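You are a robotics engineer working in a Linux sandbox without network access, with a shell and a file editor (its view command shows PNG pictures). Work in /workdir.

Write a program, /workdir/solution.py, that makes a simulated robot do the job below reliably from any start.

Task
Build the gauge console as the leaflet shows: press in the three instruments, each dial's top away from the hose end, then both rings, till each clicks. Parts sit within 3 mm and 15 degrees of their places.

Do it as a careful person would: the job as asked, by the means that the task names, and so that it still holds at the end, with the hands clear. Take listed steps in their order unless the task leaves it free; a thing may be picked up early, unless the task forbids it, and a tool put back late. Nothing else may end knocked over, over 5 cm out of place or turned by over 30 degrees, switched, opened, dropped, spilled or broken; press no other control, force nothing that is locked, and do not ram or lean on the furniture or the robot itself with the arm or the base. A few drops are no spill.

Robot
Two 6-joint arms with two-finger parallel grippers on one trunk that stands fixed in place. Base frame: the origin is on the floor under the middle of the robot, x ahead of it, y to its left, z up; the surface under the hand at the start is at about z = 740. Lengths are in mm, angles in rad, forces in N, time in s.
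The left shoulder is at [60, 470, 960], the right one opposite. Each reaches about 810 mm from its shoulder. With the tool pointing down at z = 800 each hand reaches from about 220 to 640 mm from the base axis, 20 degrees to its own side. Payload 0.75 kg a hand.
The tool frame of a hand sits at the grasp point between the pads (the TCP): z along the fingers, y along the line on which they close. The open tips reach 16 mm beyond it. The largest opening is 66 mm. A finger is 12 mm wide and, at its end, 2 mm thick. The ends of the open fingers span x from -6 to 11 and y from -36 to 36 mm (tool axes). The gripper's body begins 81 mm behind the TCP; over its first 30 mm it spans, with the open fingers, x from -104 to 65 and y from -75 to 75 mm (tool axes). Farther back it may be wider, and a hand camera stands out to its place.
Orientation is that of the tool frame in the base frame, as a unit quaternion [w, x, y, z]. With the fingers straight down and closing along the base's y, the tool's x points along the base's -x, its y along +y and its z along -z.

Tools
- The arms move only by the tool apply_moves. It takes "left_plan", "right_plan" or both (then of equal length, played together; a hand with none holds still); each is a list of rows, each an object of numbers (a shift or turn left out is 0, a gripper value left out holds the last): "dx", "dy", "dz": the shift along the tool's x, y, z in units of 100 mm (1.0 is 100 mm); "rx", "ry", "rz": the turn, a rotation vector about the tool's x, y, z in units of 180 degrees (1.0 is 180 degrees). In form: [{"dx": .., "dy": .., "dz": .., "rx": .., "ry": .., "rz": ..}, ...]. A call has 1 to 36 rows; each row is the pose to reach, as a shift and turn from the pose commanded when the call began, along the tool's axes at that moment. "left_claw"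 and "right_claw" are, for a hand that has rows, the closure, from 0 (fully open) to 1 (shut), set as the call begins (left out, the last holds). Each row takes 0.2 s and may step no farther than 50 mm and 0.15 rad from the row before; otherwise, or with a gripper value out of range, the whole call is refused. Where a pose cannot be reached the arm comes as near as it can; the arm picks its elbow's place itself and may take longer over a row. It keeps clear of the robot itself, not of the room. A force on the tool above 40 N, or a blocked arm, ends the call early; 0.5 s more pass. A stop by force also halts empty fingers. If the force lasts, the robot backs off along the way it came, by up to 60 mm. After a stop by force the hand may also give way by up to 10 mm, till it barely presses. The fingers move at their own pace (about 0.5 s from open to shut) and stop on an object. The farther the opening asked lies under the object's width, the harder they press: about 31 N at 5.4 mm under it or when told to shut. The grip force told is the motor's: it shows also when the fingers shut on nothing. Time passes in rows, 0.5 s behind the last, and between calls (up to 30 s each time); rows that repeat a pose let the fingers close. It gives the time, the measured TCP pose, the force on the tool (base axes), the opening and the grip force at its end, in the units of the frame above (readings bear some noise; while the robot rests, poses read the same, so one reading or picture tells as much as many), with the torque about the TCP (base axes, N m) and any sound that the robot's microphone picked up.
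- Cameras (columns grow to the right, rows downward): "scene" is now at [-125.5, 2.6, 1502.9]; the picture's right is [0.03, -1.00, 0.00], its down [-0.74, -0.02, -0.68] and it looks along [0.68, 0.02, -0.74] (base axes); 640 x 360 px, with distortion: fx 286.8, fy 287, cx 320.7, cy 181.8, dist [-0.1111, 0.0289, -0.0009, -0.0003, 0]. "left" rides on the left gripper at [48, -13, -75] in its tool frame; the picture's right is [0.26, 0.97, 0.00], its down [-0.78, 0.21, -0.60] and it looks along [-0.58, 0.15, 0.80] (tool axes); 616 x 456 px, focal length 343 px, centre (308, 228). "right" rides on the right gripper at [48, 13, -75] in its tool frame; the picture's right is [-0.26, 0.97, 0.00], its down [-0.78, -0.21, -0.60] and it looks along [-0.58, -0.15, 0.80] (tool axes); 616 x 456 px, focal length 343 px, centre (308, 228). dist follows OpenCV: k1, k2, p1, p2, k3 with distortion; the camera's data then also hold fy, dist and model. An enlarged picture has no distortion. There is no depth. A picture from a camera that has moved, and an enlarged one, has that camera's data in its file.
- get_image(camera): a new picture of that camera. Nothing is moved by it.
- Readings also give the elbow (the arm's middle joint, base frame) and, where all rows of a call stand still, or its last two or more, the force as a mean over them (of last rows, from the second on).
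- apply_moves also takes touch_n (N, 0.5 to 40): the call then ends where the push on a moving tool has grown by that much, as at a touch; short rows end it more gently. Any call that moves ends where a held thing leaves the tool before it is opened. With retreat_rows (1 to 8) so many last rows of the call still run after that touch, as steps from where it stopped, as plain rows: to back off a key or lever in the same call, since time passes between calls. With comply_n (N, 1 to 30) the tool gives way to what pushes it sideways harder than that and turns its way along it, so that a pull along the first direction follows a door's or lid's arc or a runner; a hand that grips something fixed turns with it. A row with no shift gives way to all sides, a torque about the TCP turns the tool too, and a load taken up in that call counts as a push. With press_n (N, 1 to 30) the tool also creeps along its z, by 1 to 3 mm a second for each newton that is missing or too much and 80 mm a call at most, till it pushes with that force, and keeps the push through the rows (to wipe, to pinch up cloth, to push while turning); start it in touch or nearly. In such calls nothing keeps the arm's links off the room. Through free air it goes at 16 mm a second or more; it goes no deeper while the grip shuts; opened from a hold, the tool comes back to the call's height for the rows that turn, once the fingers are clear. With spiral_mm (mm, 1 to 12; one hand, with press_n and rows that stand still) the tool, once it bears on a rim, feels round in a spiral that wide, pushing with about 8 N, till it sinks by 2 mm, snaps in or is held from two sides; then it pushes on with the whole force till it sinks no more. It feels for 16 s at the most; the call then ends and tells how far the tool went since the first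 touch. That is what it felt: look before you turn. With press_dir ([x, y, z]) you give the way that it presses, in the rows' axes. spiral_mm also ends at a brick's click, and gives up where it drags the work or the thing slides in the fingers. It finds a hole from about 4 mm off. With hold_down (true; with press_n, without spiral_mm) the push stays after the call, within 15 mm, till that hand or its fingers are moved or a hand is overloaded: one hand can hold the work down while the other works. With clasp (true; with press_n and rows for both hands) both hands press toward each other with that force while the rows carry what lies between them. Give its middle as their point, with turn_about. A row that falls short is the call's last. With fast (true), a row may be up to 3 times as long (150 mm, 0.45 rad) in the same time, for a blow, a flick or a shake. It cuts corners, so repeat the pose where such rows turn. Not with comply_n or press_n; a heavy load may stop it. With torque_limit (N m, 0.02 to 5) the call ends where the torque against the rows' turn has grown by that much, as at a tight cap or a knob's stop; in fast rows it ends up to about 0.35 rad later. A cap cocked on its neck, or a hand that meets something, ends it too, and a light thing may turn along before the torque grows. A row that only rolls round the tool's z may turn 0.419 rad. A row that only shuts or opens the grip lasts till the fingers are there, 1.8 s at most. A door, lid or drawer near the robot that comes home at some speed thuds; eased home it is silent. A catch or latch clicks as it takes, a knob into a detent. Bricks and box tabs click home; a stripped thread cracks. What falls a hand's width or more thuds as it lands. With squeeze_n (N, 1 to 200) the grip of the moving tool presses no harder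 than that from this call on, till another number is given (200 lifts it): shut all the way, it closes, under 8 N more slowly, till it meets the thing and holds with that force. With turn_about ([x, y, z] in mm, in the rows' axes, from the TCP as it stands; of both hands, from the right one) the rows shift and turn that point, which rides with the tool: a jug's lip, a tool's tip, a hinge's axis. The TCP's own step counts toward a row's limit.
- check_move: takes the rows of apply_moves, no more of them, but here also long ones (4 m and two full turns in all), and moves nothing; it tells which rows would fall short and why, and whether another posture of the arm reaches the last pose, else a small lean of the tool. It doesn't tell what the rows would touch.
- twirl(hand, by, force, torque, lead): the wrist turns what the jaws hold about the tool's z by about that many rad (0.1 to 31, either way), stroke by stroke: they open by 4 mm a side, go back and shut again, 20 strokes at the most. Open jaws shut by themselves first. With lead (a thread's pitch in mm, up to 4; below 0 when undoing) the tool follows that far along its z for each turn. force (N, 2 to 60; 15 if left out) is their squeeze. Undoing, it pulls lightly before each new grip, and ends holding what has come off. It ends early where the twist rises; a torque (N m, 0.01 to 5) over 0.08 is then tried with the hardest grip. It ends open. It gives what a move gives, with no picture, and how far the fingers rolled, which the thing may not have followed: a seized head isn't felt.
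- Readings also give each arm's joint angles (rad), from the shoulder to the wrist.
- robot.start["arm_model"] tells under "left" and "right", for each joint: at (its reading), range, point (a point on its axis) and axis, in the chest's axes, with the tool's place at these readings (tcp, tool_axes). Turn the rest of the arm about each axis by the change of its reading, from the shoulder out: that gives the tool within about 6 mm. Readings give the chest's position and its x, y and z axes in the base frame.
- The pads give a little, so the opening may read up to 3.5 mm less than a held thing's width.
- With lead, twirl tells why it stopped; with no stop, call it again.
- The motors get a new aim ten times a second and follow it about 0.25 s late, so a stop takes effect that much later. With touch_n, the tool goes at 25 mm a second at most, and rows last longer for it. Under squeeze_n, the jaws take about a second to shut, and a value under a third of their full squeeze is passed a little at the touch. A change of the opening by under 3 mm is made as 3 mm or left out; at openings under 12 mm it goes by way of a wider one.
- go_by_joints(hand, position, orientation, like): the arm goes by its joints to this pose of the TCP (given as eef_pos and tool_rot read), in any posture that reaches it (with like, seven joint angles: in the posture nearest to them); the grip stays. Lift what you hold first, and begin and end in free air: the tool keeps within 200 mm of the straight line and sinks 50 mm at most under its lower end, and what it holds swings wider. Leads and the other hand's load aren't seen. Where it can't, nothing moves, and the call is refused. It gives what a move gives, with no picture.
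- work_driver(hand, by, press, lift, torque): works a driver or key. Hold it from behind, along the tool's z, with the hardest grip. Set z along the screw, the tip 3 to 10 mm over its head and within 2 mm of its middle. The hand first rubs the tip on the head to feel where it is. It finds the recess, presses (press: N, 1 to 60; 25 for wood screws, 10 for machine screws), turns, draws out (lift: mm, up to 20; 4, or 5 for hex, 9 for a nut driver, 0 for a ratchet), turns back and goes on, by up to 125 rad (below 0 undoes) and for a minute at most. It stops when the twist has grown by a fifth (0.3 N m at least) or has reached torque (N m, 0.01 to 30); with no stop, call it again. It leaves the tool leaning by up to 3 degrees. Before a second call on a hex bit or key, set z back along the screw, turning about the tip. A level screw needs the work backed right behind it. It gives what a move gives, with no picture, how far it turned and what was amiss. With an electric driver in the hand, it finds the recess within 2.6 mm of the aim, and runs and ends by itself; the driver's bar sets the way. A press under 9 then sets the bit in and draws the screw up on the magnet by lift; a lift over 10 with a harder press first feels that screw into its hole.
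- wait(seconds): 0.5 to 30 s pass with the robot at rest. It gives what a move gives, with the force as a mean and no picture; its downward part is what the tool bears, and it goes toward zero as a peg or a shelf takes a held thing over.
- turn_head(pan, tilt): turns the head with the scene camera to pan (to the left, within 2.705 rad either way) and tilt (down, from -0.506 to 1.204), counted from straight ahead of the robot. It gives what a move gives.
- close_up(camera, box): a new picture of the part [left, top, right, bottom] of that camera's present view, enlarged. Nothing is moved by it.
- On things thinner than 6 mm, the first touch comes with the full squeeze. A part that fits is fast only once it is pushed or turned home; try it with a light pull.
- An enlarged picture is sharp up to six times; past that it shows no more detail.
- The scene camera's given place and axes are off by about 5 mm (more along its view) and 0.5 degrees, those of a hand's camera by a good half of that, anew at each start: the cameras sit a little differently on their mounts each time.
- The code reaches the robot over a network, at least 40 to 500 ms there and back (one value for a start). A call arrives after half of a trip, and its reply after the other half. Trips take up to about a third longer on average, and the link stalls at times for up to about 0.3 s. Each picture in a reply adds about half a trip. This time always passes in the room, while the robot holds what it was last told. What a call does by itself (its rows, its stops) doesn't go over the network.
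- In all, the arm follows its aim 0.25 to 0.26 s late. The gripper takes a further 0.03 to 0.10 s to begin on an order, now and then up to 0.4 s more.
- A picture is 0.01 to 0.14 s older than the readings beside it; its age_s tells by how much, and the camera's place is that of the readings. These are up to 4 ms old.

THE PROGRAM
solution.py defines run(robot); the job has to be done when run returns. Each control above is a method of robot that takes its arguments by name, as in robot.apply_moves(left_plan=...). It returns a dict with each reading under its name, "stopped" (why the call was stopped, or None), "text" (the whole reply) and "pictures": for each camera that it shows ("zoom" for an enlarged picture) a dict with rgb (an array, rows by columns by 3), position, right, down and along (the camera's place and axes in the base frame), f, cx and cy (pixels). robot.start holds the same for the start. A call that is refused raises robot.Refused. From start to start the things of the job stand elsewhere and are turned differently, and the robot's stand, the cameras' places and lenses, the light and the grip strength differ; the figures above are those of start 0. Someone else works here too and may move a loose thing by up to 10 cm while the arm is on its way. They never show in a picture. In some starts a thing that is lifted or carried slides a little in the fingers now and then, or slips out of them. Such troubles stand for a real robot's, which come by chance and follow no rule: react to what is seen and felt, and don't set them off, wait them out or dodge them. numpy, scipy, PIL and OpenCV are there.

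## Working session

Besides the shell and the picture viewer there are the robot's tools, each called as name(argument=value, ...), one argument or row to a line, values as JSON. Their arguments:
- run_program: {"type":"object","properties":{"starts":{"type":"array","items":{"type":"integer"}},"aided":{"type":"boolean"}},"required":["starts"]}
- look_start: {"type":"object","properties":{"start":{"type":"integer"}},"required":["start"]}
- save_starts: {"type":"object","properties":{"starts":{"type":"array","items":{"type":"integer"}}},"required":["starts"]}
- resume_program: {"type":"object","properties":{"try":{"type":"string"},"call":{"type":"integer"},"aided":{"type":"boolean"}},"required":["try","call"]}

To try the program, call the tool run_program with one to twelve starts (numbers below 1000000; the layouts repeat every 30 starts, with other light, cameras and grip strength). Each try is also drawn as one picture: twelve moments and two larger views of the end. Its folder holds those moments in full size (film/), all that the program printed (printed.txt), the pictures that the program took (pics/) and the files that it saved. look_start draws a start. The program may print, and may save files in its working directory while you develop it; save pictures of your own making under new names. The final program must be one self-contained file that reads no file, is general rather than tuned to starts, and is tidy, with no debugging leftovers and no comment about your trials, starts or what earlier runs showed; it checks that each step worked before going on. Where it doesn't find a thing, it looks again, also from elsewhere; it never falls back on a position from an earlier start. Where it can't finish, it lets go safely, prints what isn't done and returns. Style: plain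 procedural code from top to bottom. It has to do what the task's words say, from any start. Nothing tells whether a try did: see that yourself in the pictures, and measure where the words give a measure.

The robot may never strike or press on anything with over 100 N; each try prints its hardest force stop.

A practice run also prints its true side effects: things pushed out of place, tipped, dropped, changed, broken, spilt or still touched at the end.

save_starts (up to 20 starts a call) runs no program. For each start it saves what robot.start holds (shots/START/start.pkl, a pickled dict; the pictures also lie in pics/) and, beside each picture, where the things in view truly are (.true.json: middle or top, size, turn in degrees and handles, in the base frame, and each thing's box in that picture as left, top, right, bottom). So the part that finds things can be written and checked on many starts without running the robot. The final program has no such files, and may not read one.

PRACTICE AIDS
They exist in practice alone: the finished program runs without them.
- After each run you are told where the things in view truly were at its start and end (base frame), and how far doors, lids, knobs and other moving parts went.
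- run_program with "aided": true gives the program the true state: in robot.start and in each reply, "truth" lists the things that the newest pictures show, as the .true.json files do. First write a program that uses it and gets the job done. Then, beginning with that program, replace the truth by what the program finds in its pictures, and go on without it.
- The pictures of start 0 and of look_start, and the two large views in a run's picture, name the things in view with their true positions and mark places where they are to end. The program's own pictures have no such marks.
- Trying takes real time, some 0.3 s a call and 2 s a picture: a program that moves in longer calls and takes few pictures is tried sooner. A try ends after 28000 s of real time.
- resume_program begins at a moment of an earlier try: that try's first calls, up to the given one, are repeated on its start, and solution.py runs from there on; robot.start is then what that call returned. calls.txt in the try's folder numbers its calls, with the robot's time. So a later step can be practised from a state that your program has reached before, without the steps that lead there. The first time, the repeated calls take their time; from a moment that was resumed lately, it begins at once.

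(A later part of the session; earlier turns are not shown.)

```bash
cd /workdir/dev; cat job.py
```

```text
# ---------------------------------------------------------------- planning

def seat_of(name, boot):
    """Where the middle of the part's underside belongs, with x toward its dial's top."""
    part = PARTS[name]
    return boot @ upright((CUP_X[part["cup"]], 0, CUP_FLOOR + SHOULDER_H * ("bore" in part)))


def things(but):
    """What stands on the board apart from the part named, as upright cylinders: x, y, radius and top."""
    rows = [(*carry(world["boot"], [x, 0, 0])[:2], r + CUP_WALL, BOARD_Z + BOOT_H) for x, r in zip(CUP_X, CUP_R)]
    rows += [(*carry(world["boot"], [x, 0, 0])[:2], 9, BOARD_Z + BOOT_H) for x in (-40, -58)]
    places = {**loose, **{name: seat_of(name, world["boot"]) for name in fitted}}
    return np.array(rows + [(*T[:2, 3], PARTS[name]["r"], T[2, 3] + PARTS[name]["h"]) for name, T in places.items() if name != but])


def hand_balls(opening):
    """The hand in its tool frame as rows of middle and radius, the fingers' ends first."""
    rows = [(3 + edge * (4.8 + 0.21 * back - r), side * (opening / 2 + r), 17.5 - back, r)
            for back, r in ((3, 2), (11, 3.5), (20, 5), (32, 7.5), (47, 10), (64, 11), (82, 12)) for edge in (-1, 1) for side in (-1, 1)]
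    rows += [(0, y, -97, 26) for y in (-54, -18, 18, 54)] + [(51, y, -87, 17) for y in (-13, 13)]
    return np.array(rows + [(-82, 0, -118, 32), (-45, 0, -130, 22), (0, 0, -145, 34), (0, 0, -195, 40)], float)


def spare(P, radii, cylinders):
    """The least room between balls at P and the cylinders."""
    aside = size(P[..., None, :2] - cylinders[:, :2]) - cylinders[:, 2]
    above = P[..., None, 2] - cylinders[:, 3]
    return ((np.hypot(np.maximum(aside, 0), np.maximum(above, 0))).min(-1) - radii).min(-1)


def opening_for(name):
    return min(66.0, 2 * PARTS[name]["r"] + 18)


def holding(name, heading, lean):
    """The tool's axes and place for holding a part whose underside's middle is at the origin."""
    R = leaning(heading, lean)
    return R, UP * (9.0 if "bore" in PARTS[name] else 21.5) - R @ GRIP


def ease(hand, name, foot, headings):
    """How easily, by lean and heading, the hand holds the part at foot; below zero it cannot."""
    a = arm[hand]
    R, tcp = holding(name, headings, LEANS)
    wrist = foot + tcp - R[..., 2] * a["lengths"][2] - a["errors"][9:12]
    _, dip, bend = np.moveaxis(arm_angles(hand, wrist), -1, 0)
    under = -unit((wrist - a["shoulder"]) * [1, 1, 0]) * np.sin(dip + bend)[..., None] - UP * np.cos(dip + bend)[..., None]
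    askew = abs(wrap(headings - heading_to(hand, foot)))
    room = np.min([(a["range"][1, 1] - a["zero"][1] - dip + a["errors"][1] - 0.02) * 100, (bend - 0.25) * 30, (2.4 - bend) * 30,
                   ((under * R[..., 2]).sum(-1) - a["errors"][4] - 0.14) * 70, (2.2 - askew + 0 * bend) * 20], 0)
    able, balls = room > 0, hand_balls(opening_for(name))
    P = foot + tcp[able][:, None] + balls[:, :3] @ R[able].transpose(0, 2, 1)
    near = things(name)
    own = size(near[:, :2] - foot[:2]) < 8
    free = np.minimum(spare(P, balls[:, 3], near[~own]), (P[:, 12:, 2] - balls[12:, 3] - BOARD_Z).min(-1))
    room[able] = np.minimum(room[able], 2 * free)
    return np.where(room > 0, np.minimum(room, 9) + 8 * (1 - LEANS) + 2.2 - askew, -1.0)


def best_leg(hand, name, start, goal, any_turn):
    """The easiest way for one hand to take the part from start to goal: its ease, the grip, and both poses."""
    swing = 0.0 if any_turn else yaw_of(goal) - yaw_of(start)
    put = ease(hand, name, goal[:3, 3], HEADINGS)
    take = ease(hand, name, start[:3, 3], HEADINGS - swing) if put.max() > 0 else put
    taken = take.max(1, keepdims=True) if any_turn else take
    both = np.where(np.minimum(taken, put) > 0, 0.9 * np.minimum(taken, put) + 0.05 * (taken + put), -1.0)
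    row, column = np.unravel_index(both.argmax(), both.shape)
    if any_turn:
        start = upright(start[:3, 3], yaw_of(goal) + HEADINGS[take[row].argmax()] - HEADINGS[column])
    held = inv(frame(*holding(name, HEADINGS[column] - yaw_of(goal), LEANS[row, 0])))
    return dict(ease=both.max(), hand=hand, planned=held, held=held, start=start, goal=goal, home=False)


def easiest_leg(name, start, goal, any_turn):
    return max((best_leg(hand, name, start, goal, any_turn) for hand in HANDS), key=lambda leg: leg["ease"])


def plan(name, start):
    """The next leg of the part's way: to its seat, or else to a free spot from which a hand can take it there."""
    ring, seat = "bore" in PARTS[name], seat_of(name, world["boot"])
    direct = dict(easiest_leg(name, start, seat, ring), home=True)
    if direct["ease"] > 9:
        return direct
    low, high = world["board"].min(0), world["board"].max(0)
    spots = np.stack(np.meshgrid(np.arange(low[0], high[0], 20), np.arange(low[1], high[1], 20), [BOARD_Z]), -1).reshape(-1, 3)
    r = PARTS[name]["r"]
    spots = spots[(on_board(spots) > r + 12) & (spare(spots[:, None], r, things(name)) > 22)]
    best = (direct["ease"] + 1 if direct["ease"] > 0 else -np.inf, direct)
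    for spot in spots[np.argsort(size(spots - start[:3, 3]) + size(spots - seat[:3, 3]))][:70]:
        onward = easiest_leg(name, upright(spot), seat, True)
        if onward["ease"] < max(best[0], 0):
            continue
        swing = wrap(yaw_of(onward["start"]) - yaw_of(start))
        for share in (1.0,) if ring else (1.0, 0.5):
            leg = easiest_leg(name, start, upright(spot, yaw_of(start) + share * swing), ring)
            score = min(leg["ease"], onward["ease"]) - size(spot - start[:3, 3]) / 150 - 30 * (1 - share)
            if leg["ease"] > 0 and score > best[0]:
                best = (score, leg)
    return best[1] if best[1]["ease"] > 0 else None


def arm_balls(hand, T, opening):
    balls, places = hand_balls(opening), links(hand, posture(hand, T)[0])[1]
    fore = places[4] + np.outer(np.linspace(0.15, 1, 7), places[2] - places[4])
    return np.vstack([np.c_[carry(T, balls[:, :3]), balls[:, 3]], np.c_[fore, np.full(7, 38.0)]])


def clearance(A, B):
    return (size(A[:, None, :3] - B[:, :3]) - A[:, None, 3] - B[:, 3]).min()


def lookout(hand, P, busy):
    """A pose from which this hand's camera has a free view of P, clear of the other arm now and when it is busy there."""
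    best, radial = (-np.inf, None), heading_to(hand, P)
    along, avoid = np.linspace(0.2, 1, 17)[:, None], np.vstack([busy, arm_balls(other(hand), tool(other(hand)), 66)])
    for distance in (230, 270, 320):
        for swing in np.radians([-45, -30, -15, 0, 15, 30, 45, 60]) * -np.sign(arm[hand]["shoulder"][1]):
            for lean in (0.2, 0.35, 0.5, 0.65):
                T = facing(hand, P, distance, radial + swing, lean, 0.3)
                if posture(hand, T)[1] < 0.2:
                    continue
                balls, eye = arm_balls(hand, T, 66), carry(T, true_mount(hand)[:3, 3])
                free = clearance(np.hstack([P + along * (eye - P), 28 * (1 - along)]), busy)
                room = min(clearance(balls, avoid), world["board"][:, 0].max() + 80 - (balls[:, 0] + balls[:, 3]).max())
                score = min(free, 10) + min(room - 50, 0) - distance / 30 - 12 * lean
                if room > 25 and score > best[0]:
                    best = (score, T)
                    dbg_keep("watch", "%.1f free %.1f room %.0f d %d swing %.2f lean %.2f" % (score, free, room, distance, swing, lean))
    dbg_flush()
    return best[1]


def route(hand, name, held, goal):
    """Tool poses that take the held part to goal, as low as the things on the way allow."""
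    start, balls, near = tool(hand) @ held, hand_balls(2 * PARTS[name]["r"]), things(name)
    rim = carry(held, rays(16) * PARTS[name]["r"])
    points, radii = np.vstack([balls[:, :3], rim]), np.r_[balls[:, 3], np.zeros(16)]
    for z in max(start[2, 3], goal[2, 3]) + np.arange(0, 70, 5):
        A, B = (shifted(T, UP * (z - T[2, 3])) for T in (start, goal))
        if min(spare(carry(T @ inv(held), points), radii, near) for T in line(A, B, 10)) > 11:
            break
    return [T @ inv(held) for T in [A] + line(A, B, 35) + [goal]]


# ---------------------------------------------------------------- handling the parts

def spot_loose(camera, P):
    """Note where this camera shows the loose parts around P; the names of those that it shows."""
    view = look(camera, P, 190)
    spots = {name: spot_part(view, name) for name in PARTS if name not in fitted}
    dbg("spots", camera, [(n[:9], p[:2].round().astype(int).tolist(), round(float(m), 2)) for n, (p, m) in spots.items()])
    dbg_draw(view, None, None, "survey")
    shown = {name: upright(place) for name, (place, match) in spots.items() if match > 0.45}
    loose.update(shown)
    return list(shown)


def survey(name):
    """Look for the part with the head camera, then from above with the hands' cameras; its pose, or None."""
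    middle = np.r_[world["board"].mean(0), BOARD_Z]
    for camera, aside in (("scene", 0), ("left", 40), ("right", -40), ("left", 190), ("right", -190)):
        P = middle + [0, aside, 0]
        for hand in HANDS:
            if hand != camera:
                park(hand)
        if camera == "scene" or move(camera, [facing(camera, P, 300, heading_to(camera, P), 0.3, 0.0)], step=40, opening=66):
            T = see(camera, name, loose[name], 3) if name in spot_loose(camera, P) else None
            if T is not None:
                return T
    return None


def has(hand, name):
    """Whether the fingers stand as wide as they do on this part."""
    part = PARTS[name]
    return 2 * part.get("neck", part["r"]) - 6 < now[hand + "_gripper_width"] < 2 * part["r"] + 3 and now[hand + "_finger_force"] > 5


def check_grip(camera, name, leg):
    """See where the part really sits in the fingers and note it in the leg; its pose, or None if it is gone."""
    hand = leg["hand"]
    seen = see(camera, name, tool(hand) @ leg["held"], 8, 0.5 * (camera != hand)) if has(hand, name) else None
    if seen is not None:
        dbg("grip by", camera, deg(gap(seen, tool(hand) @ leg["held"])), "from planned", deg(gap(inv(leg["planned"]) @ inv(tool(hand)) @ seen, np.eye(4))))
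        leg["held"] = inv(tool(hand)) @ seen
    return seen


def hover(name, leg):
    """Bring the open hand over the part; the part's pose as the hand's camera sees it there, or None."""
    hand, T = leg["hand"], leg["start"] @ inv(leg["held"])
    T = shifted(T, T[:3, 2] * 42 / T[2, 2])
    return see(hand, name, leg["start"], 25) if move(hand, [shifted(T, UP * 40), T], opening=opening_for(name)) else None


def take(name, leg, T):
    """Close in on the part at T by sight and grip it; whether the fingers hold it."""
    hand, held, trail = leg["hand"], leg["held"], np.zeros(3)
    for distances in [(18,), (0,)] + [(14, 0)] * 6:
        path = [shifted(T, -trail) @ inv(held) @ upright(-UP * distance) for distance in distances]
        seen = see(hand, name, T, 6, 0) if move(hand, path, step=8) else None
        if seen is None:
            return False
        T, off = levelled(seen), gap(tool(hand) @ held, seen)
        dbg("part", T[:3, 3], "yaw %.0f tilt %.1f" % (np.degrees(yaw_of(T)), np.degrees(tilt_of(seen))), "off", off[:3], tr(name))
        if size(off[:2]) < 2.6 and -1.3 < off[2] < 1.8:
            break
        trail += 0.5 * (gap(tool(hand), path[-1])[:3] - trail)
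    grip(hand, 0)
    dbg("width", now[hand + "_gripper_width"], now[hand + "_finger_force"])
    leg["held"] = inv(tool(hand)) @ T
    leg["held"][1, 3] = 0
    return has(hand, name)


def well_held(leg):
    """Whether the part sits in the fingers as planned, so that they can press it home without touching the boot."""
    slip = inv(leg["planned"]) @ leg["held"]
    return -4 < slip[2, 3] < 2.2 and size(slip[:2, 3]) < 6 and tilt_of(slip) < 0.12


def let_go(hand, name):
    grip(hand, opening_for(name) - 4 * (opening_for(name) < 66))
    rise(hand, 45)


def set_down(name, leg, goal):
    """Carry the part to a spot, lower it till it stands and let it go."""
    hand = leg["hand"]
    if move(hand, route(hand, name, leg["held"], shifted(goal, UP * 12)), step=20):
        check_grip(hand, name, leg)
    for depth in (1, 2, 4):
        if has(hand, name) and (tool(hand) @ leg["held"])[2, 3] > goal[2, 3] + 1:
            move(hand, [shifted(goal, -UP * depth) @ inv(leg["held"])], step=6)
    let_go(hand, name)


def press_home(hand):
    """Push down ever harder till it clicks, then ease off."""
    before = caught()
    for force in (12, 17, 21, 25, 28, 31, 33, 34):
        if caught() > before or not bear(hand, force):
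            break
    for force in (13, 5):
        if now[hand + "_contact_force"][2] > force:
            bear(hand, force)


def way_in(name, seat, held):
    """Poses of the part on its way to the seat: tipped, it hooks over the rim with its low edge and slides up to the wall."""
    back = -unit((seat @ inv(held))[:3, 2] * [1, 1, 0])
    tip = np.cross(UP, back) * (-TIP if "bore" in PARTS[name] else TIP)
    return [nudge(seat, np.r_[back * along + UP * (PARTS[name]["entry"] + height), tip]) for along, height in ((-3.5, 7), (-3, -2.5), (3.5, -4))]


def work_in(name, leg, seat, poses):
    """Lead the part through these poses, let it sink in and level it; whether it is still in the fingers."""
    hand, held = leg["hand"], leg["held"]
    if not (move(hand, [T @ inv(held) for T in poses], step=4) and bear(hand, 6)):
        return False
    dbg("  sunk", deg(gap(tool(hand) @ held, seat)))
    level = frame(seat[:3, :3], (tool(hand) @ held)[:3, 3] - UP)
    return move(hand, [level @ inv(held)], step=4) and bear(hand, 6) and bear(hand, 8) and has(hand, name)


def watch_seat(name, leg):
    """Set the free hand's camera to watch the part's seat; the seat's pose as it sees it, or None."""
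    hand, eye, part = leg["hand"], other(leg["hand"]), PARTS[name]
    busy = np.vstack([arm_balls(hand, shifted(leg["goal"], UP * z) @ inv(leg["held"]), 2 * part["r"]) for z in (0, 30)])
    W = lookout(eye, leg["goal"][:3, 3] + UP * part["h"], busy)
    boot = see_boot(eye, 12) if W is not None and move(eye, [W], step=40, hold=3, opening=66) else None
    if boot is None:
        return None
    dbg("boot by watcher", deg(gap(boot, world["boot"])))
    if "bore" not in part:
        return levelled(seat_of(name, boot))
    below = next(each for each in fitted if PARTS[each]["cup"] == part["cup"])
    seen = see(eye, below, seat_of(below, boot), 4, 0.5)
    dbg("below", None if seen is None else deg(gap(seen, seat_of(below, boot))))
    return None if seen is None else upright(carry(seen, UP * SHOULDER_H), yaw_of(leg["goal"]))


def enter(name, leg, seat):
    """Line the part up over its seat under the other hand's camera and work it in; whether it went in."""
    hand, eye, poses = leg["hand"], other(leg["hand"]), way_in(name, seat, leg["held"])
    path = route(hand, name, leg["held"], shifted(poses[0], UP * 6))
    for _ in range(12):
        seen = check_grip(eye, name, leg) if move(hand, path, step=20 if len(path) > 1 else 5, hold=2) else None
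        if seen is None or tilt_of(inv(leg["planned"]) @ leg["held"]) > 0.2:
            return False
        off = gap(seen, poses[0])
        dbg("at", deg(off), tr(name))
        if size(off[:2]) < 2 and size(off[3:5]) < 0.035 and abs(off[5]) < 0.08 and off[2] > -5:
            if not work_in(name, leg, seat, poses[1:]):
                return False
            seen = see(eye, name, tool(hand) @ leg["held"], 8, 0.5)
            dbg("in", None if seen is None else deg(gap(seen, seat)), "model", gap(tool(hand) @ leg["held"], seat)[:3], tr(name))
            if seen is not None and gap(seen, seat)[2] < PARTS[name]["entry"] - 3.5:
                return True
        path = [poses[0] @ inv(leg["held"])]
    return False


def install(name, leg):
    """Put the held part into its seat, press it home and let go; whether it clicked and is seen to sit right."""
    hand, snaps = leg["hand"], sounds.count("snap")
    seat = watch_seat(name, leg)
    if seat is None or not enter(name, leg, seat):
        return False
    press_home(hand)
    let_go(hand, name)
    seen = see(other(hand), name, seat, 6, 0.5)
    dbg("seated", sounds, None if seen is None else deg(gap(seen, seat)), tr(name))
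    return sounds.count("snap") > snaps and seen is not None and size(gap(seen, seat)[:3]) < 7 and abs(gap(seen, seat)[5]) < 0.2


def press_again():
    """If a part has popped loose, press the seated parts once more; whether all have clicked."""
    for name in 2 * fitted:
        covered = any(PARTS[each]["cup"] == PARTS[name]["cup"] for each in fitted[fitted.index(name) + 1:])
        if caught() < len(fitted) and not covered:
            seat = seat_of(name, world["boot"])
            leg = easiest_leg(name, seat, seat, "bore" in PARTS[name])
            dbg("PRESS AGAIN", name, leg["hand"], leg["ease"])
            park(other(leg["hand"]))
            seen = hover(name, leg) if leg["ease"] > 0 else None
            if seen is not None and take(name, leg, upright(seen[:3, 3], yaw_of(leg["start"]))):
                press_home(leg["hand"])
            let_go(leg["hand"], name)
    return caught() >= len(fitted)


def fit(name):
    """Bring one part into its seat, looking for it afresh after every leg and every mishap; whether it got there."""
    start = None
    for _ in range(12):
        start = survey(name) if start is None else start
        leg = None if start is None else plan(name, levelled(start))
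        if leg is None:
            start = None
            continue
        hand = leg["hand"]
        dbg("PLAN", name, hand, "home" if leg["home"] else "stage", "ease %.1f" % leg["ease"], "lean %.0f" % np.degrees(np.arccos(-leg["held"][2, 2])), leg["start"][:3, 3], leg["goal"][:3, 3], "%.0f %.0f" % (np.degrees(yaw_of(leg["start"])), np.degrees(yaw_of(leg["goal"]))))
        park(other(hand))
        start = hover(name, leg)
        dbg("hover", None if start is None else deg(gap(start, leg["start"])), tr(name))
        if start is None or size(gap(start, leg["start"])[:3]) > 15 or abs(gap(start, leg["start"])[5]) > 0.25:
            continue
        place, start = levelled(start), None
        if take(name, leg, place) and rise(hand, 18) and check_grip(hand, name, leg) is not None and well_held(leg):
            spot_loose("scene", np.r_[world["board"].mean(0), BOARD_Z])
            if leg["home"] and install(name, leg):
                fitted.append(name)
                loose.pop(name)
                return press_again()
            if not leg["home"] and spare(leg["goal"][None, :3, 3], PARTS[name]["r"], things(name)) > 5:
                place = leg["goal"]
        if has(hand, name):
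            set_down(name, leg, place)
        elif now[hand + "_gripper_width"] < 2 * PARTS[name]["r"] + 3:
            rise(hand, 25)
    return False


def run(given):
    global robot
    robot = given
    now.update(robot.start)
    for hand in HANDS:
        load_arm(hand)
        park(hand)
    if find_board() and all([calibrate(hand) for hand in HANDS]):
        all(fit(name) for name in PARTS)
    for hand in HANDS:
        park(hand)
    missing = [name for name in PARTS if name not in fitted]
    if missing or caught() < len(fitted):
        print("Not done: " + ", ".join(missing or ["one part has not clicked home"]))
    else:
        print("The console is built.")
```

```bash
cd /workdir/dev; cat arms.py
```

```text
# ---------------------------------------------------------------- the arms

def load_arm(hand):
    model = robot.start["arm_model"][hand]
    chest = frame(squared(np.array(robot.start["chest axes"]).T), robot.start["chest position"])
    points = carry(chest, np.array(model["point"])[JOINTS])
    tcp = chest @ frame(squared(np.array(model["tool_axes"]).T), model["tcp"])
    arm[hand] = dict(
        at=np.array(model["at"])[JOINTS], range=np.array(model["range"])[JOINTS], points=points, tool=tcp,
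        axes=unit(np.array(model["axis"])[JOINTS] @ chest[:3, :3].T), shoulder=points[1],
        lengths=size(np.array([points[2] - points[1], points[4] - points[2], tcp[:3, 3] - points[4]])),
        mount=inv(reading(hand)) @ camera_of(robot.start["pictures"][hand]),
        errors=np.zeros(18), parked=False)
    arm[hand]["zero"] = arm[hand]["at"][:3] - arm_angles(hand, points[4])
    arm[hand]["aim"] = aim_for(hand, motors(hand), 0)


def other(hand):
    return HANDS[1 - HANDS.index(hand)]


def heading_to(hand, p):
    d = p - arm[hand]["shoulder"]
    return np.arctan2(d[1], d[0])


def reading(hand):
    w, x, y, z = now[hand + "_tool_rot"]
    return frame(Rot.from_quat([x, y, z, w]).as_matrix(), now[hand + "_eef_pos"])


def links(hand, q):
    """The tool's pose at joint angles q, with each joint's place and axis."""
    a, T, places, axes = arm[hand], np.eye(4), [], []
    for point, axis, angle in zip(a["points"], a["axes"], q - a["at"]):
        places.append(carry(T, point))
        axes.append(T[:3, :3] @ axis)
        R = turn(axis * angle)
        T = T @ frame(R, point - R @ point)
    return T @ a["tool"], np.array(places), np.array(axes)


def true_tool(hand, q, errors=None):
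    """The tool's true pose at motor angles q: the joints sit askew and sag under the arm's weight."""
    e = arm[hand]["errors"] if errors is None else errors
    T, places, axes = links(hand, q)
    lever = np.cross(T[:3, 3] - places, -UP)
    sag = (lever * axes).sum(1) * [0, e[6] / 600, e[7] / 400, e[8] / 200, e[8] / 200, 0]
    return shifted(links(hand, q + e[:6] + sag)[0], e[9:12])


def true_mount(hand, errors=None):
    return nudge(arm[hand]["mount"], (arm[hand]["errors"] if errors is None else errors)[12:])


def solve_joints(hand, T, q, pose_at):
    for _ in range(15):
        here, (_, places, axes) = pose_at(q), links(hand, q)
        miss = gap(T, here) * [1, 1, 1, 200, 200, 200]
        if size(miss) < 0.02:
            break
        J = np.vstack([np.cross(axes, here[:3, 3] - places).T, 200 * axes.T])
        step = np.linalg.solve(J.T @ J + 4 * np.eye(6), J.T @ miss)
        q = q + step / max(1.0, abs(step).max() / 0.5)
    return q, size(miss)


def motors(hand):
    q = np.array(now[hand + "_joint angles"])[JOINTS]
    return (q + solve_joints(hand, reading(hand), q, lambda v: links(hand, v)[0])[0]) / 2


def tool(hand):
    return true_tool(hand, motors(hand))


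def arm_angles(hand, wrist):
    """Heading, upper arm's dip and elbow's bend that put the wrist at this place."""
    upper, fore, _ = arm[hand]["lengths"]
    v = wrist - arm[hand]["shoulder"]
    r = np.clip(size(v), 150, upper + fore)
    return np.stack([np.arctan2(v[..., 1], v[..., 0]) * arm[hand]["axes"][0][2],
                     -np.arcsin(v[..., 2] / size(v)) - np.arccos(np.minimum((upper ** 2 + r ** 2 - fore ** 2) / (2 * upper * r), 1)),
                     np.arccos(np.minimum((r ** 2 - upper ** 2 - fore ** 2) / (2 * upper * fore), 1))], -1)


def posture(hand, T):
    """Motor angles, elbow up, that put the tool truly at T, and the room left to the arm's limits in rad."""
    a = arm[hand]
    angles = arm_angles(hand, T[:3, 3] - T[:3, 2] * a["lengths"][2] - a["errors"][9:12])
    q = np.r_[a["zero"] + angles, 0, 0, 0]
    straight, _, axes = links(hand, q)
    basis = np.c_[axes[3], axes[4], np.cross(axes[3], axes[4])]
    roll, pitch, spin = Rot.from_matrix(squared(basis.T @ T[:3, :3] @ straight[:3, :3].T @ basis)).as_euler("XYX")
    q[3:] = roll, pitch, spin * np.sign(axes[3] @ axes[5])
    q, miss = solve_joints(hand, T, q - a["errors"][:6], lambda v: true_tool(hand, v))
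    room = min((q - a["range"][:, 0]).min(), (a["range"][:, 1] - q).min(), angles[2] - 0.12, q[4] - 0.03, 2.0 - abs(q[3]))
    return q, room if miss < 1 else -1.0


def call(method, **arguments):
    try:
        reply = getattr(robot, method)(**arguments)
    except robot.Refused as why:
        return dict(stopped=str(why), text="")
    if "left_eef_pos" in reply:
        now.update(reply)
    sounds.extend(re.findall("snap|pop", str(reply.get("heard"))))
    return reply


def caught():
    """How many parts have clicked in and not popped out again."""
    return sounds.count("snap") - sounds.count("pop")


def aim_for(hand, q, way):
    """The motors' aim that brings the joints to q against the arm's weight, and against their friction that way."""
    T, places, axes = links(hand, q)
    return q + (np.cross(T[:3, 3] - places, UP) * axes).sum(1) * SAG + way * PLAY


def set_aim(hand, aim):
    """Give the motors this aim outright, so that the rows of later moves count from a known pose."""
    T = links(hand, aim)[0]
    reply = call("go_by_joints", hand=hand, position=T[:3, 3].tolist(), like=np.insert(aim, 2, 0).tolist(),
                 orientation=np.roll(Rot.from_matrix(T[:3, :3]).as_quat(), 1).tolist())
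    arm[hand]["aim"] = aim_for(hand, motors(hand), 0) if reply["stopped"] else aim
    return not reply["stopped"]


def steer(hand, aims, step, hold, opening=None):
    """Lead the motors' aim through these joint angles; False if the arm was stopped on the way."""
    a = arm[hand]
    poses = [links(hand, a["aim"])[0]]
    for last, aim in zip([a["aim"]] + aims, aims):
        lengths = np.diff([links(hand, last + (aim - last) * k / 4)[0][:3] for k in range(5)], axis=0)
        n = int(np.ceil(4 * max(size(lengths[:, :, 3]).max() / step, np.linalg.norm(lengths[:, :, :3], axis=(1, 2)).max() / 0.17)))
        poses += [links(hand, last + (aim - last) * k / n)[0] for k in range(1, n + 1)]
        a["aim"] = aim
    poses += poses[-1:] * hold
    claw = {} if opening is None else {hand + "_claw": float(np.clip(1 - opening / 66, 0, 1))}
    a["parked"] = False
    for first in range(0, len(poses) - 1, 36):
        rows = [gap(inv(poses[first]) @ T, np.eye(4)) / np.repeat([100, np.pi], 3) for T in poses[first + 1:first + 37]]
        plan = [dict(zip(("dx", "dy", "dz", "rx", "ry", "rz"), row.tolist())) for row in rows]
        reply = call("apply_moves", **{hand + "_plan": plan}, **claw)
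        if reply["stopped"] or "out of reach" in reply["text"]:
            set_aim(hand, aim_for(hand, motors(hand), 0))
            return False
    return True


def move(hand, targets, step=30.0, hold=1, opening=None):
    """Move through these true poses, taking up each joint's friction first; False if the arm did not get there."""
    q, aims = motors(hand), [arm[hand]["aim"]]
    for T in targets:
        goal, room = posture(hand, T)
        if room < 0:
            dbg("  UNREACHABLE", hand, T[:3, 3], goal, room)
            return False
        way = np.sign(goal - q) * (abs(goal - q) > STILL)
        if abs(aim_for(hand, q, way) - aims[-1]).max() > 0.012:
            aims.append(aim_for(hand, q, way))
        aims.append(aim_for(hand, goal, way))
        q = goal
    done = steer(hand, aims[1:], step, hold, opening)
    dbg("  mv", hand[0], "err", deg(gap(tool(hand), targets[-1])).round(1), "way", way.astype(int), "dq", (1e3 * (motors(hand) - q)).round().astype(int), "F", now[hand + "_contact_force"])
    return done


def bear(hand, force):
    """Shift the aim so that the hand pushes straight down with about this force, and not sideways."""
    a = arm[hand]
    T, places, axes = links(hand, motors(hand))
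    lack = (UP * force - now[hand + "_contact_force"]) * [0.6, 0.6, 1.0]
    change = np.cross(axes, carry(T, GRIP) - places) @ -lack / 1000 / STIFFNESS
    shoulder_room = max(a["range"][1, 1] - 0.006 - a["aim"][1], 1e-6)
    done = steer(hand, [a["aim"] + change / max(1.0, change[1] / shoulder_room)], 8.0, 2)
    dbg("  bear", force, now[hand + "_contact_force"], now[hand + "_gripper_width"], "room %.3f" % (shoulder_room - change[1]), now.get("heard"))
    return done


def grip(hand, opening):
    steer(hand, [], 1.0, 4, opening)


def rise(hand, by):
    return move(hand, line(tool(hand), shifted(tool(hand), UP * by), 20), step=15, hold=0)


def park(hand):
    """Take the empty hand up and to its own side, out of the head camera's view of the board."""
    a = arm[hand]
    if not a["parked"]:
        low = BOARD_Z + 90 - tool(hand)[2, 3]
        if low > 15:
            rise(hand, low)
        P = np.array([370, a["shoulder"][1] * 0.72, 950])
        T = frame(leaning(heading_to(hand, P), 0.1), P)
        a["parked"] = set_aim(hand, posture(hand, T)[0]) or move(hand, [T], step=40)


# ---------------------------------------------------------------- looking

def enlarge(camera, pose, P, half):
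    """An enlarged picture from the camera at pose that spans at least half mm to each side of P."""
    pic = robot.start["pictures"][camera]
    Q = carry(inv(pose), P)
    whole = np.array(pic["rgb"].shape[1::-1], float)
    span = whole / 2 * np.clip(half * pic["f"] / max(Q[2], 1) / (whole[1] / 2), 1 / 6, 1)
    middle = np.clip(Q[:2] / max(Q[2], 1) * pic["f"] + [pic["cx"], pic["cy"]], span, whole - span)
    box = np.r_[middle - span, middle + span].round().astype(int).tolist()
    return view_of(call("close_up", camera=camera, box=box)["pictures"]["zoom"], pose)


def look(camera, P, half):
    return enlarge(camera, world["head"] if camera == "scene" else tool(camera) @ true_mount(camera), P, half)


def see(camera, name, guess, reach, within=np.pi):
    """The part's pose as this camera finds it near guess, or None."""
    part = PARTS[name]
    view = look(camera, carry(guess, UP * part["h"] / 2), part["r"] + 10 + reach)
    spread = (10, 10, 0.01, 1e-4, 1e-4) if camera == "scene" else (10, 10, 10, 0.05, 0.05)
    return fit_part(view, name, guess, reach, np.array(spread), within)


def facing(hand, P, distance, heading, lean, raised):
    """The tool pose at which the hand's camera sees P from that far, raised rad off its axis toward the tool's."""
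    R, mount = leaning(heading, lean), true_mount(hand)
    sight = mount[:3, :3] @ [0, -np.sin(raised), np.cos(raised)]
    return frame(R, P - R @ (mount[:3, 3] + distance * sight))


def see_boot(hand, reach):
    """The boot's pose as this hand's camera finds it within reach mm of where it should be, or None."""
    guess, wide = world["boot"], reach > 15
    view = look(hand, carry(guess, [50, 0, 10]), 80 + reach)
    T = search(view, "boot", guess, reach, (0.9, 1, 1.1) if wide else (1,), (-0.12, 0, 0.12) if wide else (0,))
    spread = (30, 30, 30, 0.1, 0.1, 0.3) if wide else (5, 5, 5, 0.02, 0.02, 0.05)
    T, share = refine(view, "boot", T, T if wide else guess, spread, (5, 4) * wide + (3, 2, 1.2, 0.8, 0.5, 0.4))
    dbg_draw(view, "boot", T, "boot %.2f" % share)
    return T if share > 0.5 - 0.07 * len(fitted) else None


def find_board():
    """Turn the head over the table till it sees the boot, and note the boot and the board under it."""
    for middle in np.array([[560, 0, BOARD_Z], [500, 300, BOARD_Z], [500, -300, BOARD_Z], [420, 0, BOARD_Z]]):
        sight = middle - robot.start["pictures"]["scene"]["position"]
        call("turn_head", pan=float(np.arctan2(sight[1], sight[0])), tilt=float(np.arctan2(-sight[2], size(sight[:2]))))
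        world["head"] = camera_of(call("get_image", camera="scene")["pictures"]["scene"])
        boot, match = spot_boot(look("scene", middle, 230), middle)
        if match < 0.45:
            continue
        view = look("scene", carry(boot, [40, 0, 0]), 90)
        fits = [refine(view, "boot", T, T, (20, 20, 0.01, 1e-4, 1e-4, 0.2), (6, 5, 4, 3, 2, 1.2, 0.8))
                for T in (boot, boot @ upright((105, 0, 0), np.pi))]
        boot, share = max(fits, key=lambda fit: fit[1])
        dbg_draw(view, "boot", boot, "boot %.2f %.2f" % (fits[0][1], fits[1][1]))
        if share > 0.4:
            world["boot"] = levelled(boot)
            world["board"] = spot_board(look("scene", carry(boot, [40, 0, 0]), 230), boot)
            return True
    return False


def find_mount(hand):
    """Correct the camera's place on the hand by where it sees the open fingers, against the bare table."""
    a = arm[hand]
    for x, y in ((290, 0.35), (300, 0.1), (250, 0.5)):
        P = np.array([x, a["shoulder"][1] * y, 900])
        move(hand, [frame(leaning(heading_to(hand, P), 0.0), P)], step=40, opening=66)
        view = view_of(call("get_image", camera=hand)["pictures"][hand], a["mount"])
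        T = search(view, "fingers", np.eye(4), 9, (0.93, 0.96, 1, 1.04, 1.07))
        T, share = refine(view, "fingers", T, np.eye(4), (5, 5, 5, 0.005, 0.005, 0.005), (3, 2, 1.2, 0.8, 0.5, 0.4))
        dbg_draw(view, "fingers", T, "fingers %.2f" % share)
        dbg("fingers", hand, share, deg(gap(T, np.eye(4))))
        if share > 0.6:
            a["mount"] = inv(T) @ a["mount"]
            return True
    return False


def calibrate(hand):
    """Sight the boot from several sides and fit the errors of the arm's readings to what was seen."""
    a, sightings, middle = arm[hand], [], upright((55, 0, 10))
    spread = np.r_[[0.04] * 3, [0.07] * 3, [0.015] * 3, 10, 10, 5, [0.7 if find_mount(hand) else 2.5] * 3, [0.005] * 3]
    boot = world["boot"] @ middle

    def misses(x):
        out = [gap(true_tool(hand, q, x * spread) @ true_mount(hand, x * spread) @ seen, boot) for q, seen in sightings]
        return np.r_[x, (np.array(out) / [1, 1, 1, 0.007, 0.007, 0.007]).ravel()]

    for distance, swing, lean, raised in ((290, 0, 0.15, 0.1), (250, 0.5, 0.45, 0.2), (240, -0.5, 0.45, 0.2), (200, 0, 0.6, 0.3),
                                          (190, 0.3, 0.5, 0.1), (310, -0.3, 0.3, 0.2), (270, 0.2, 0.3, 0.3), (220, -0.2, 0.4, 0.2)):
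        if not move(hand, [facing(hand, boot[:3, 3], distance, heading_to(hand, boot[:3, 3]) + swing, lean, raised)], step=40, hold=2):
            continue
        T = see_boot(hand, 70 if not sightings else 25)
        if T is not None:
            sightings.append((motors(hand), inv(tool(hand) @ true_mount(hand)) @ T @ middle))
            fit = least_squares(misses, a["errors"] / spread, loss="soft_l1", f_scale=2.0, max_nfev=10)
            a["errors"] = fit.x * spread
            dbg("sight", hand, "was off", deg(gap(T @ middle, boot)), "worst", abs(fit.fun[18:]).max())
        if len(sightings) == 5:
            break
    dbg("errors", np.degrees(a["errors"][:9]), a["errors"][9:15])
    park(hand)
    return len(sightings) >= 3
```

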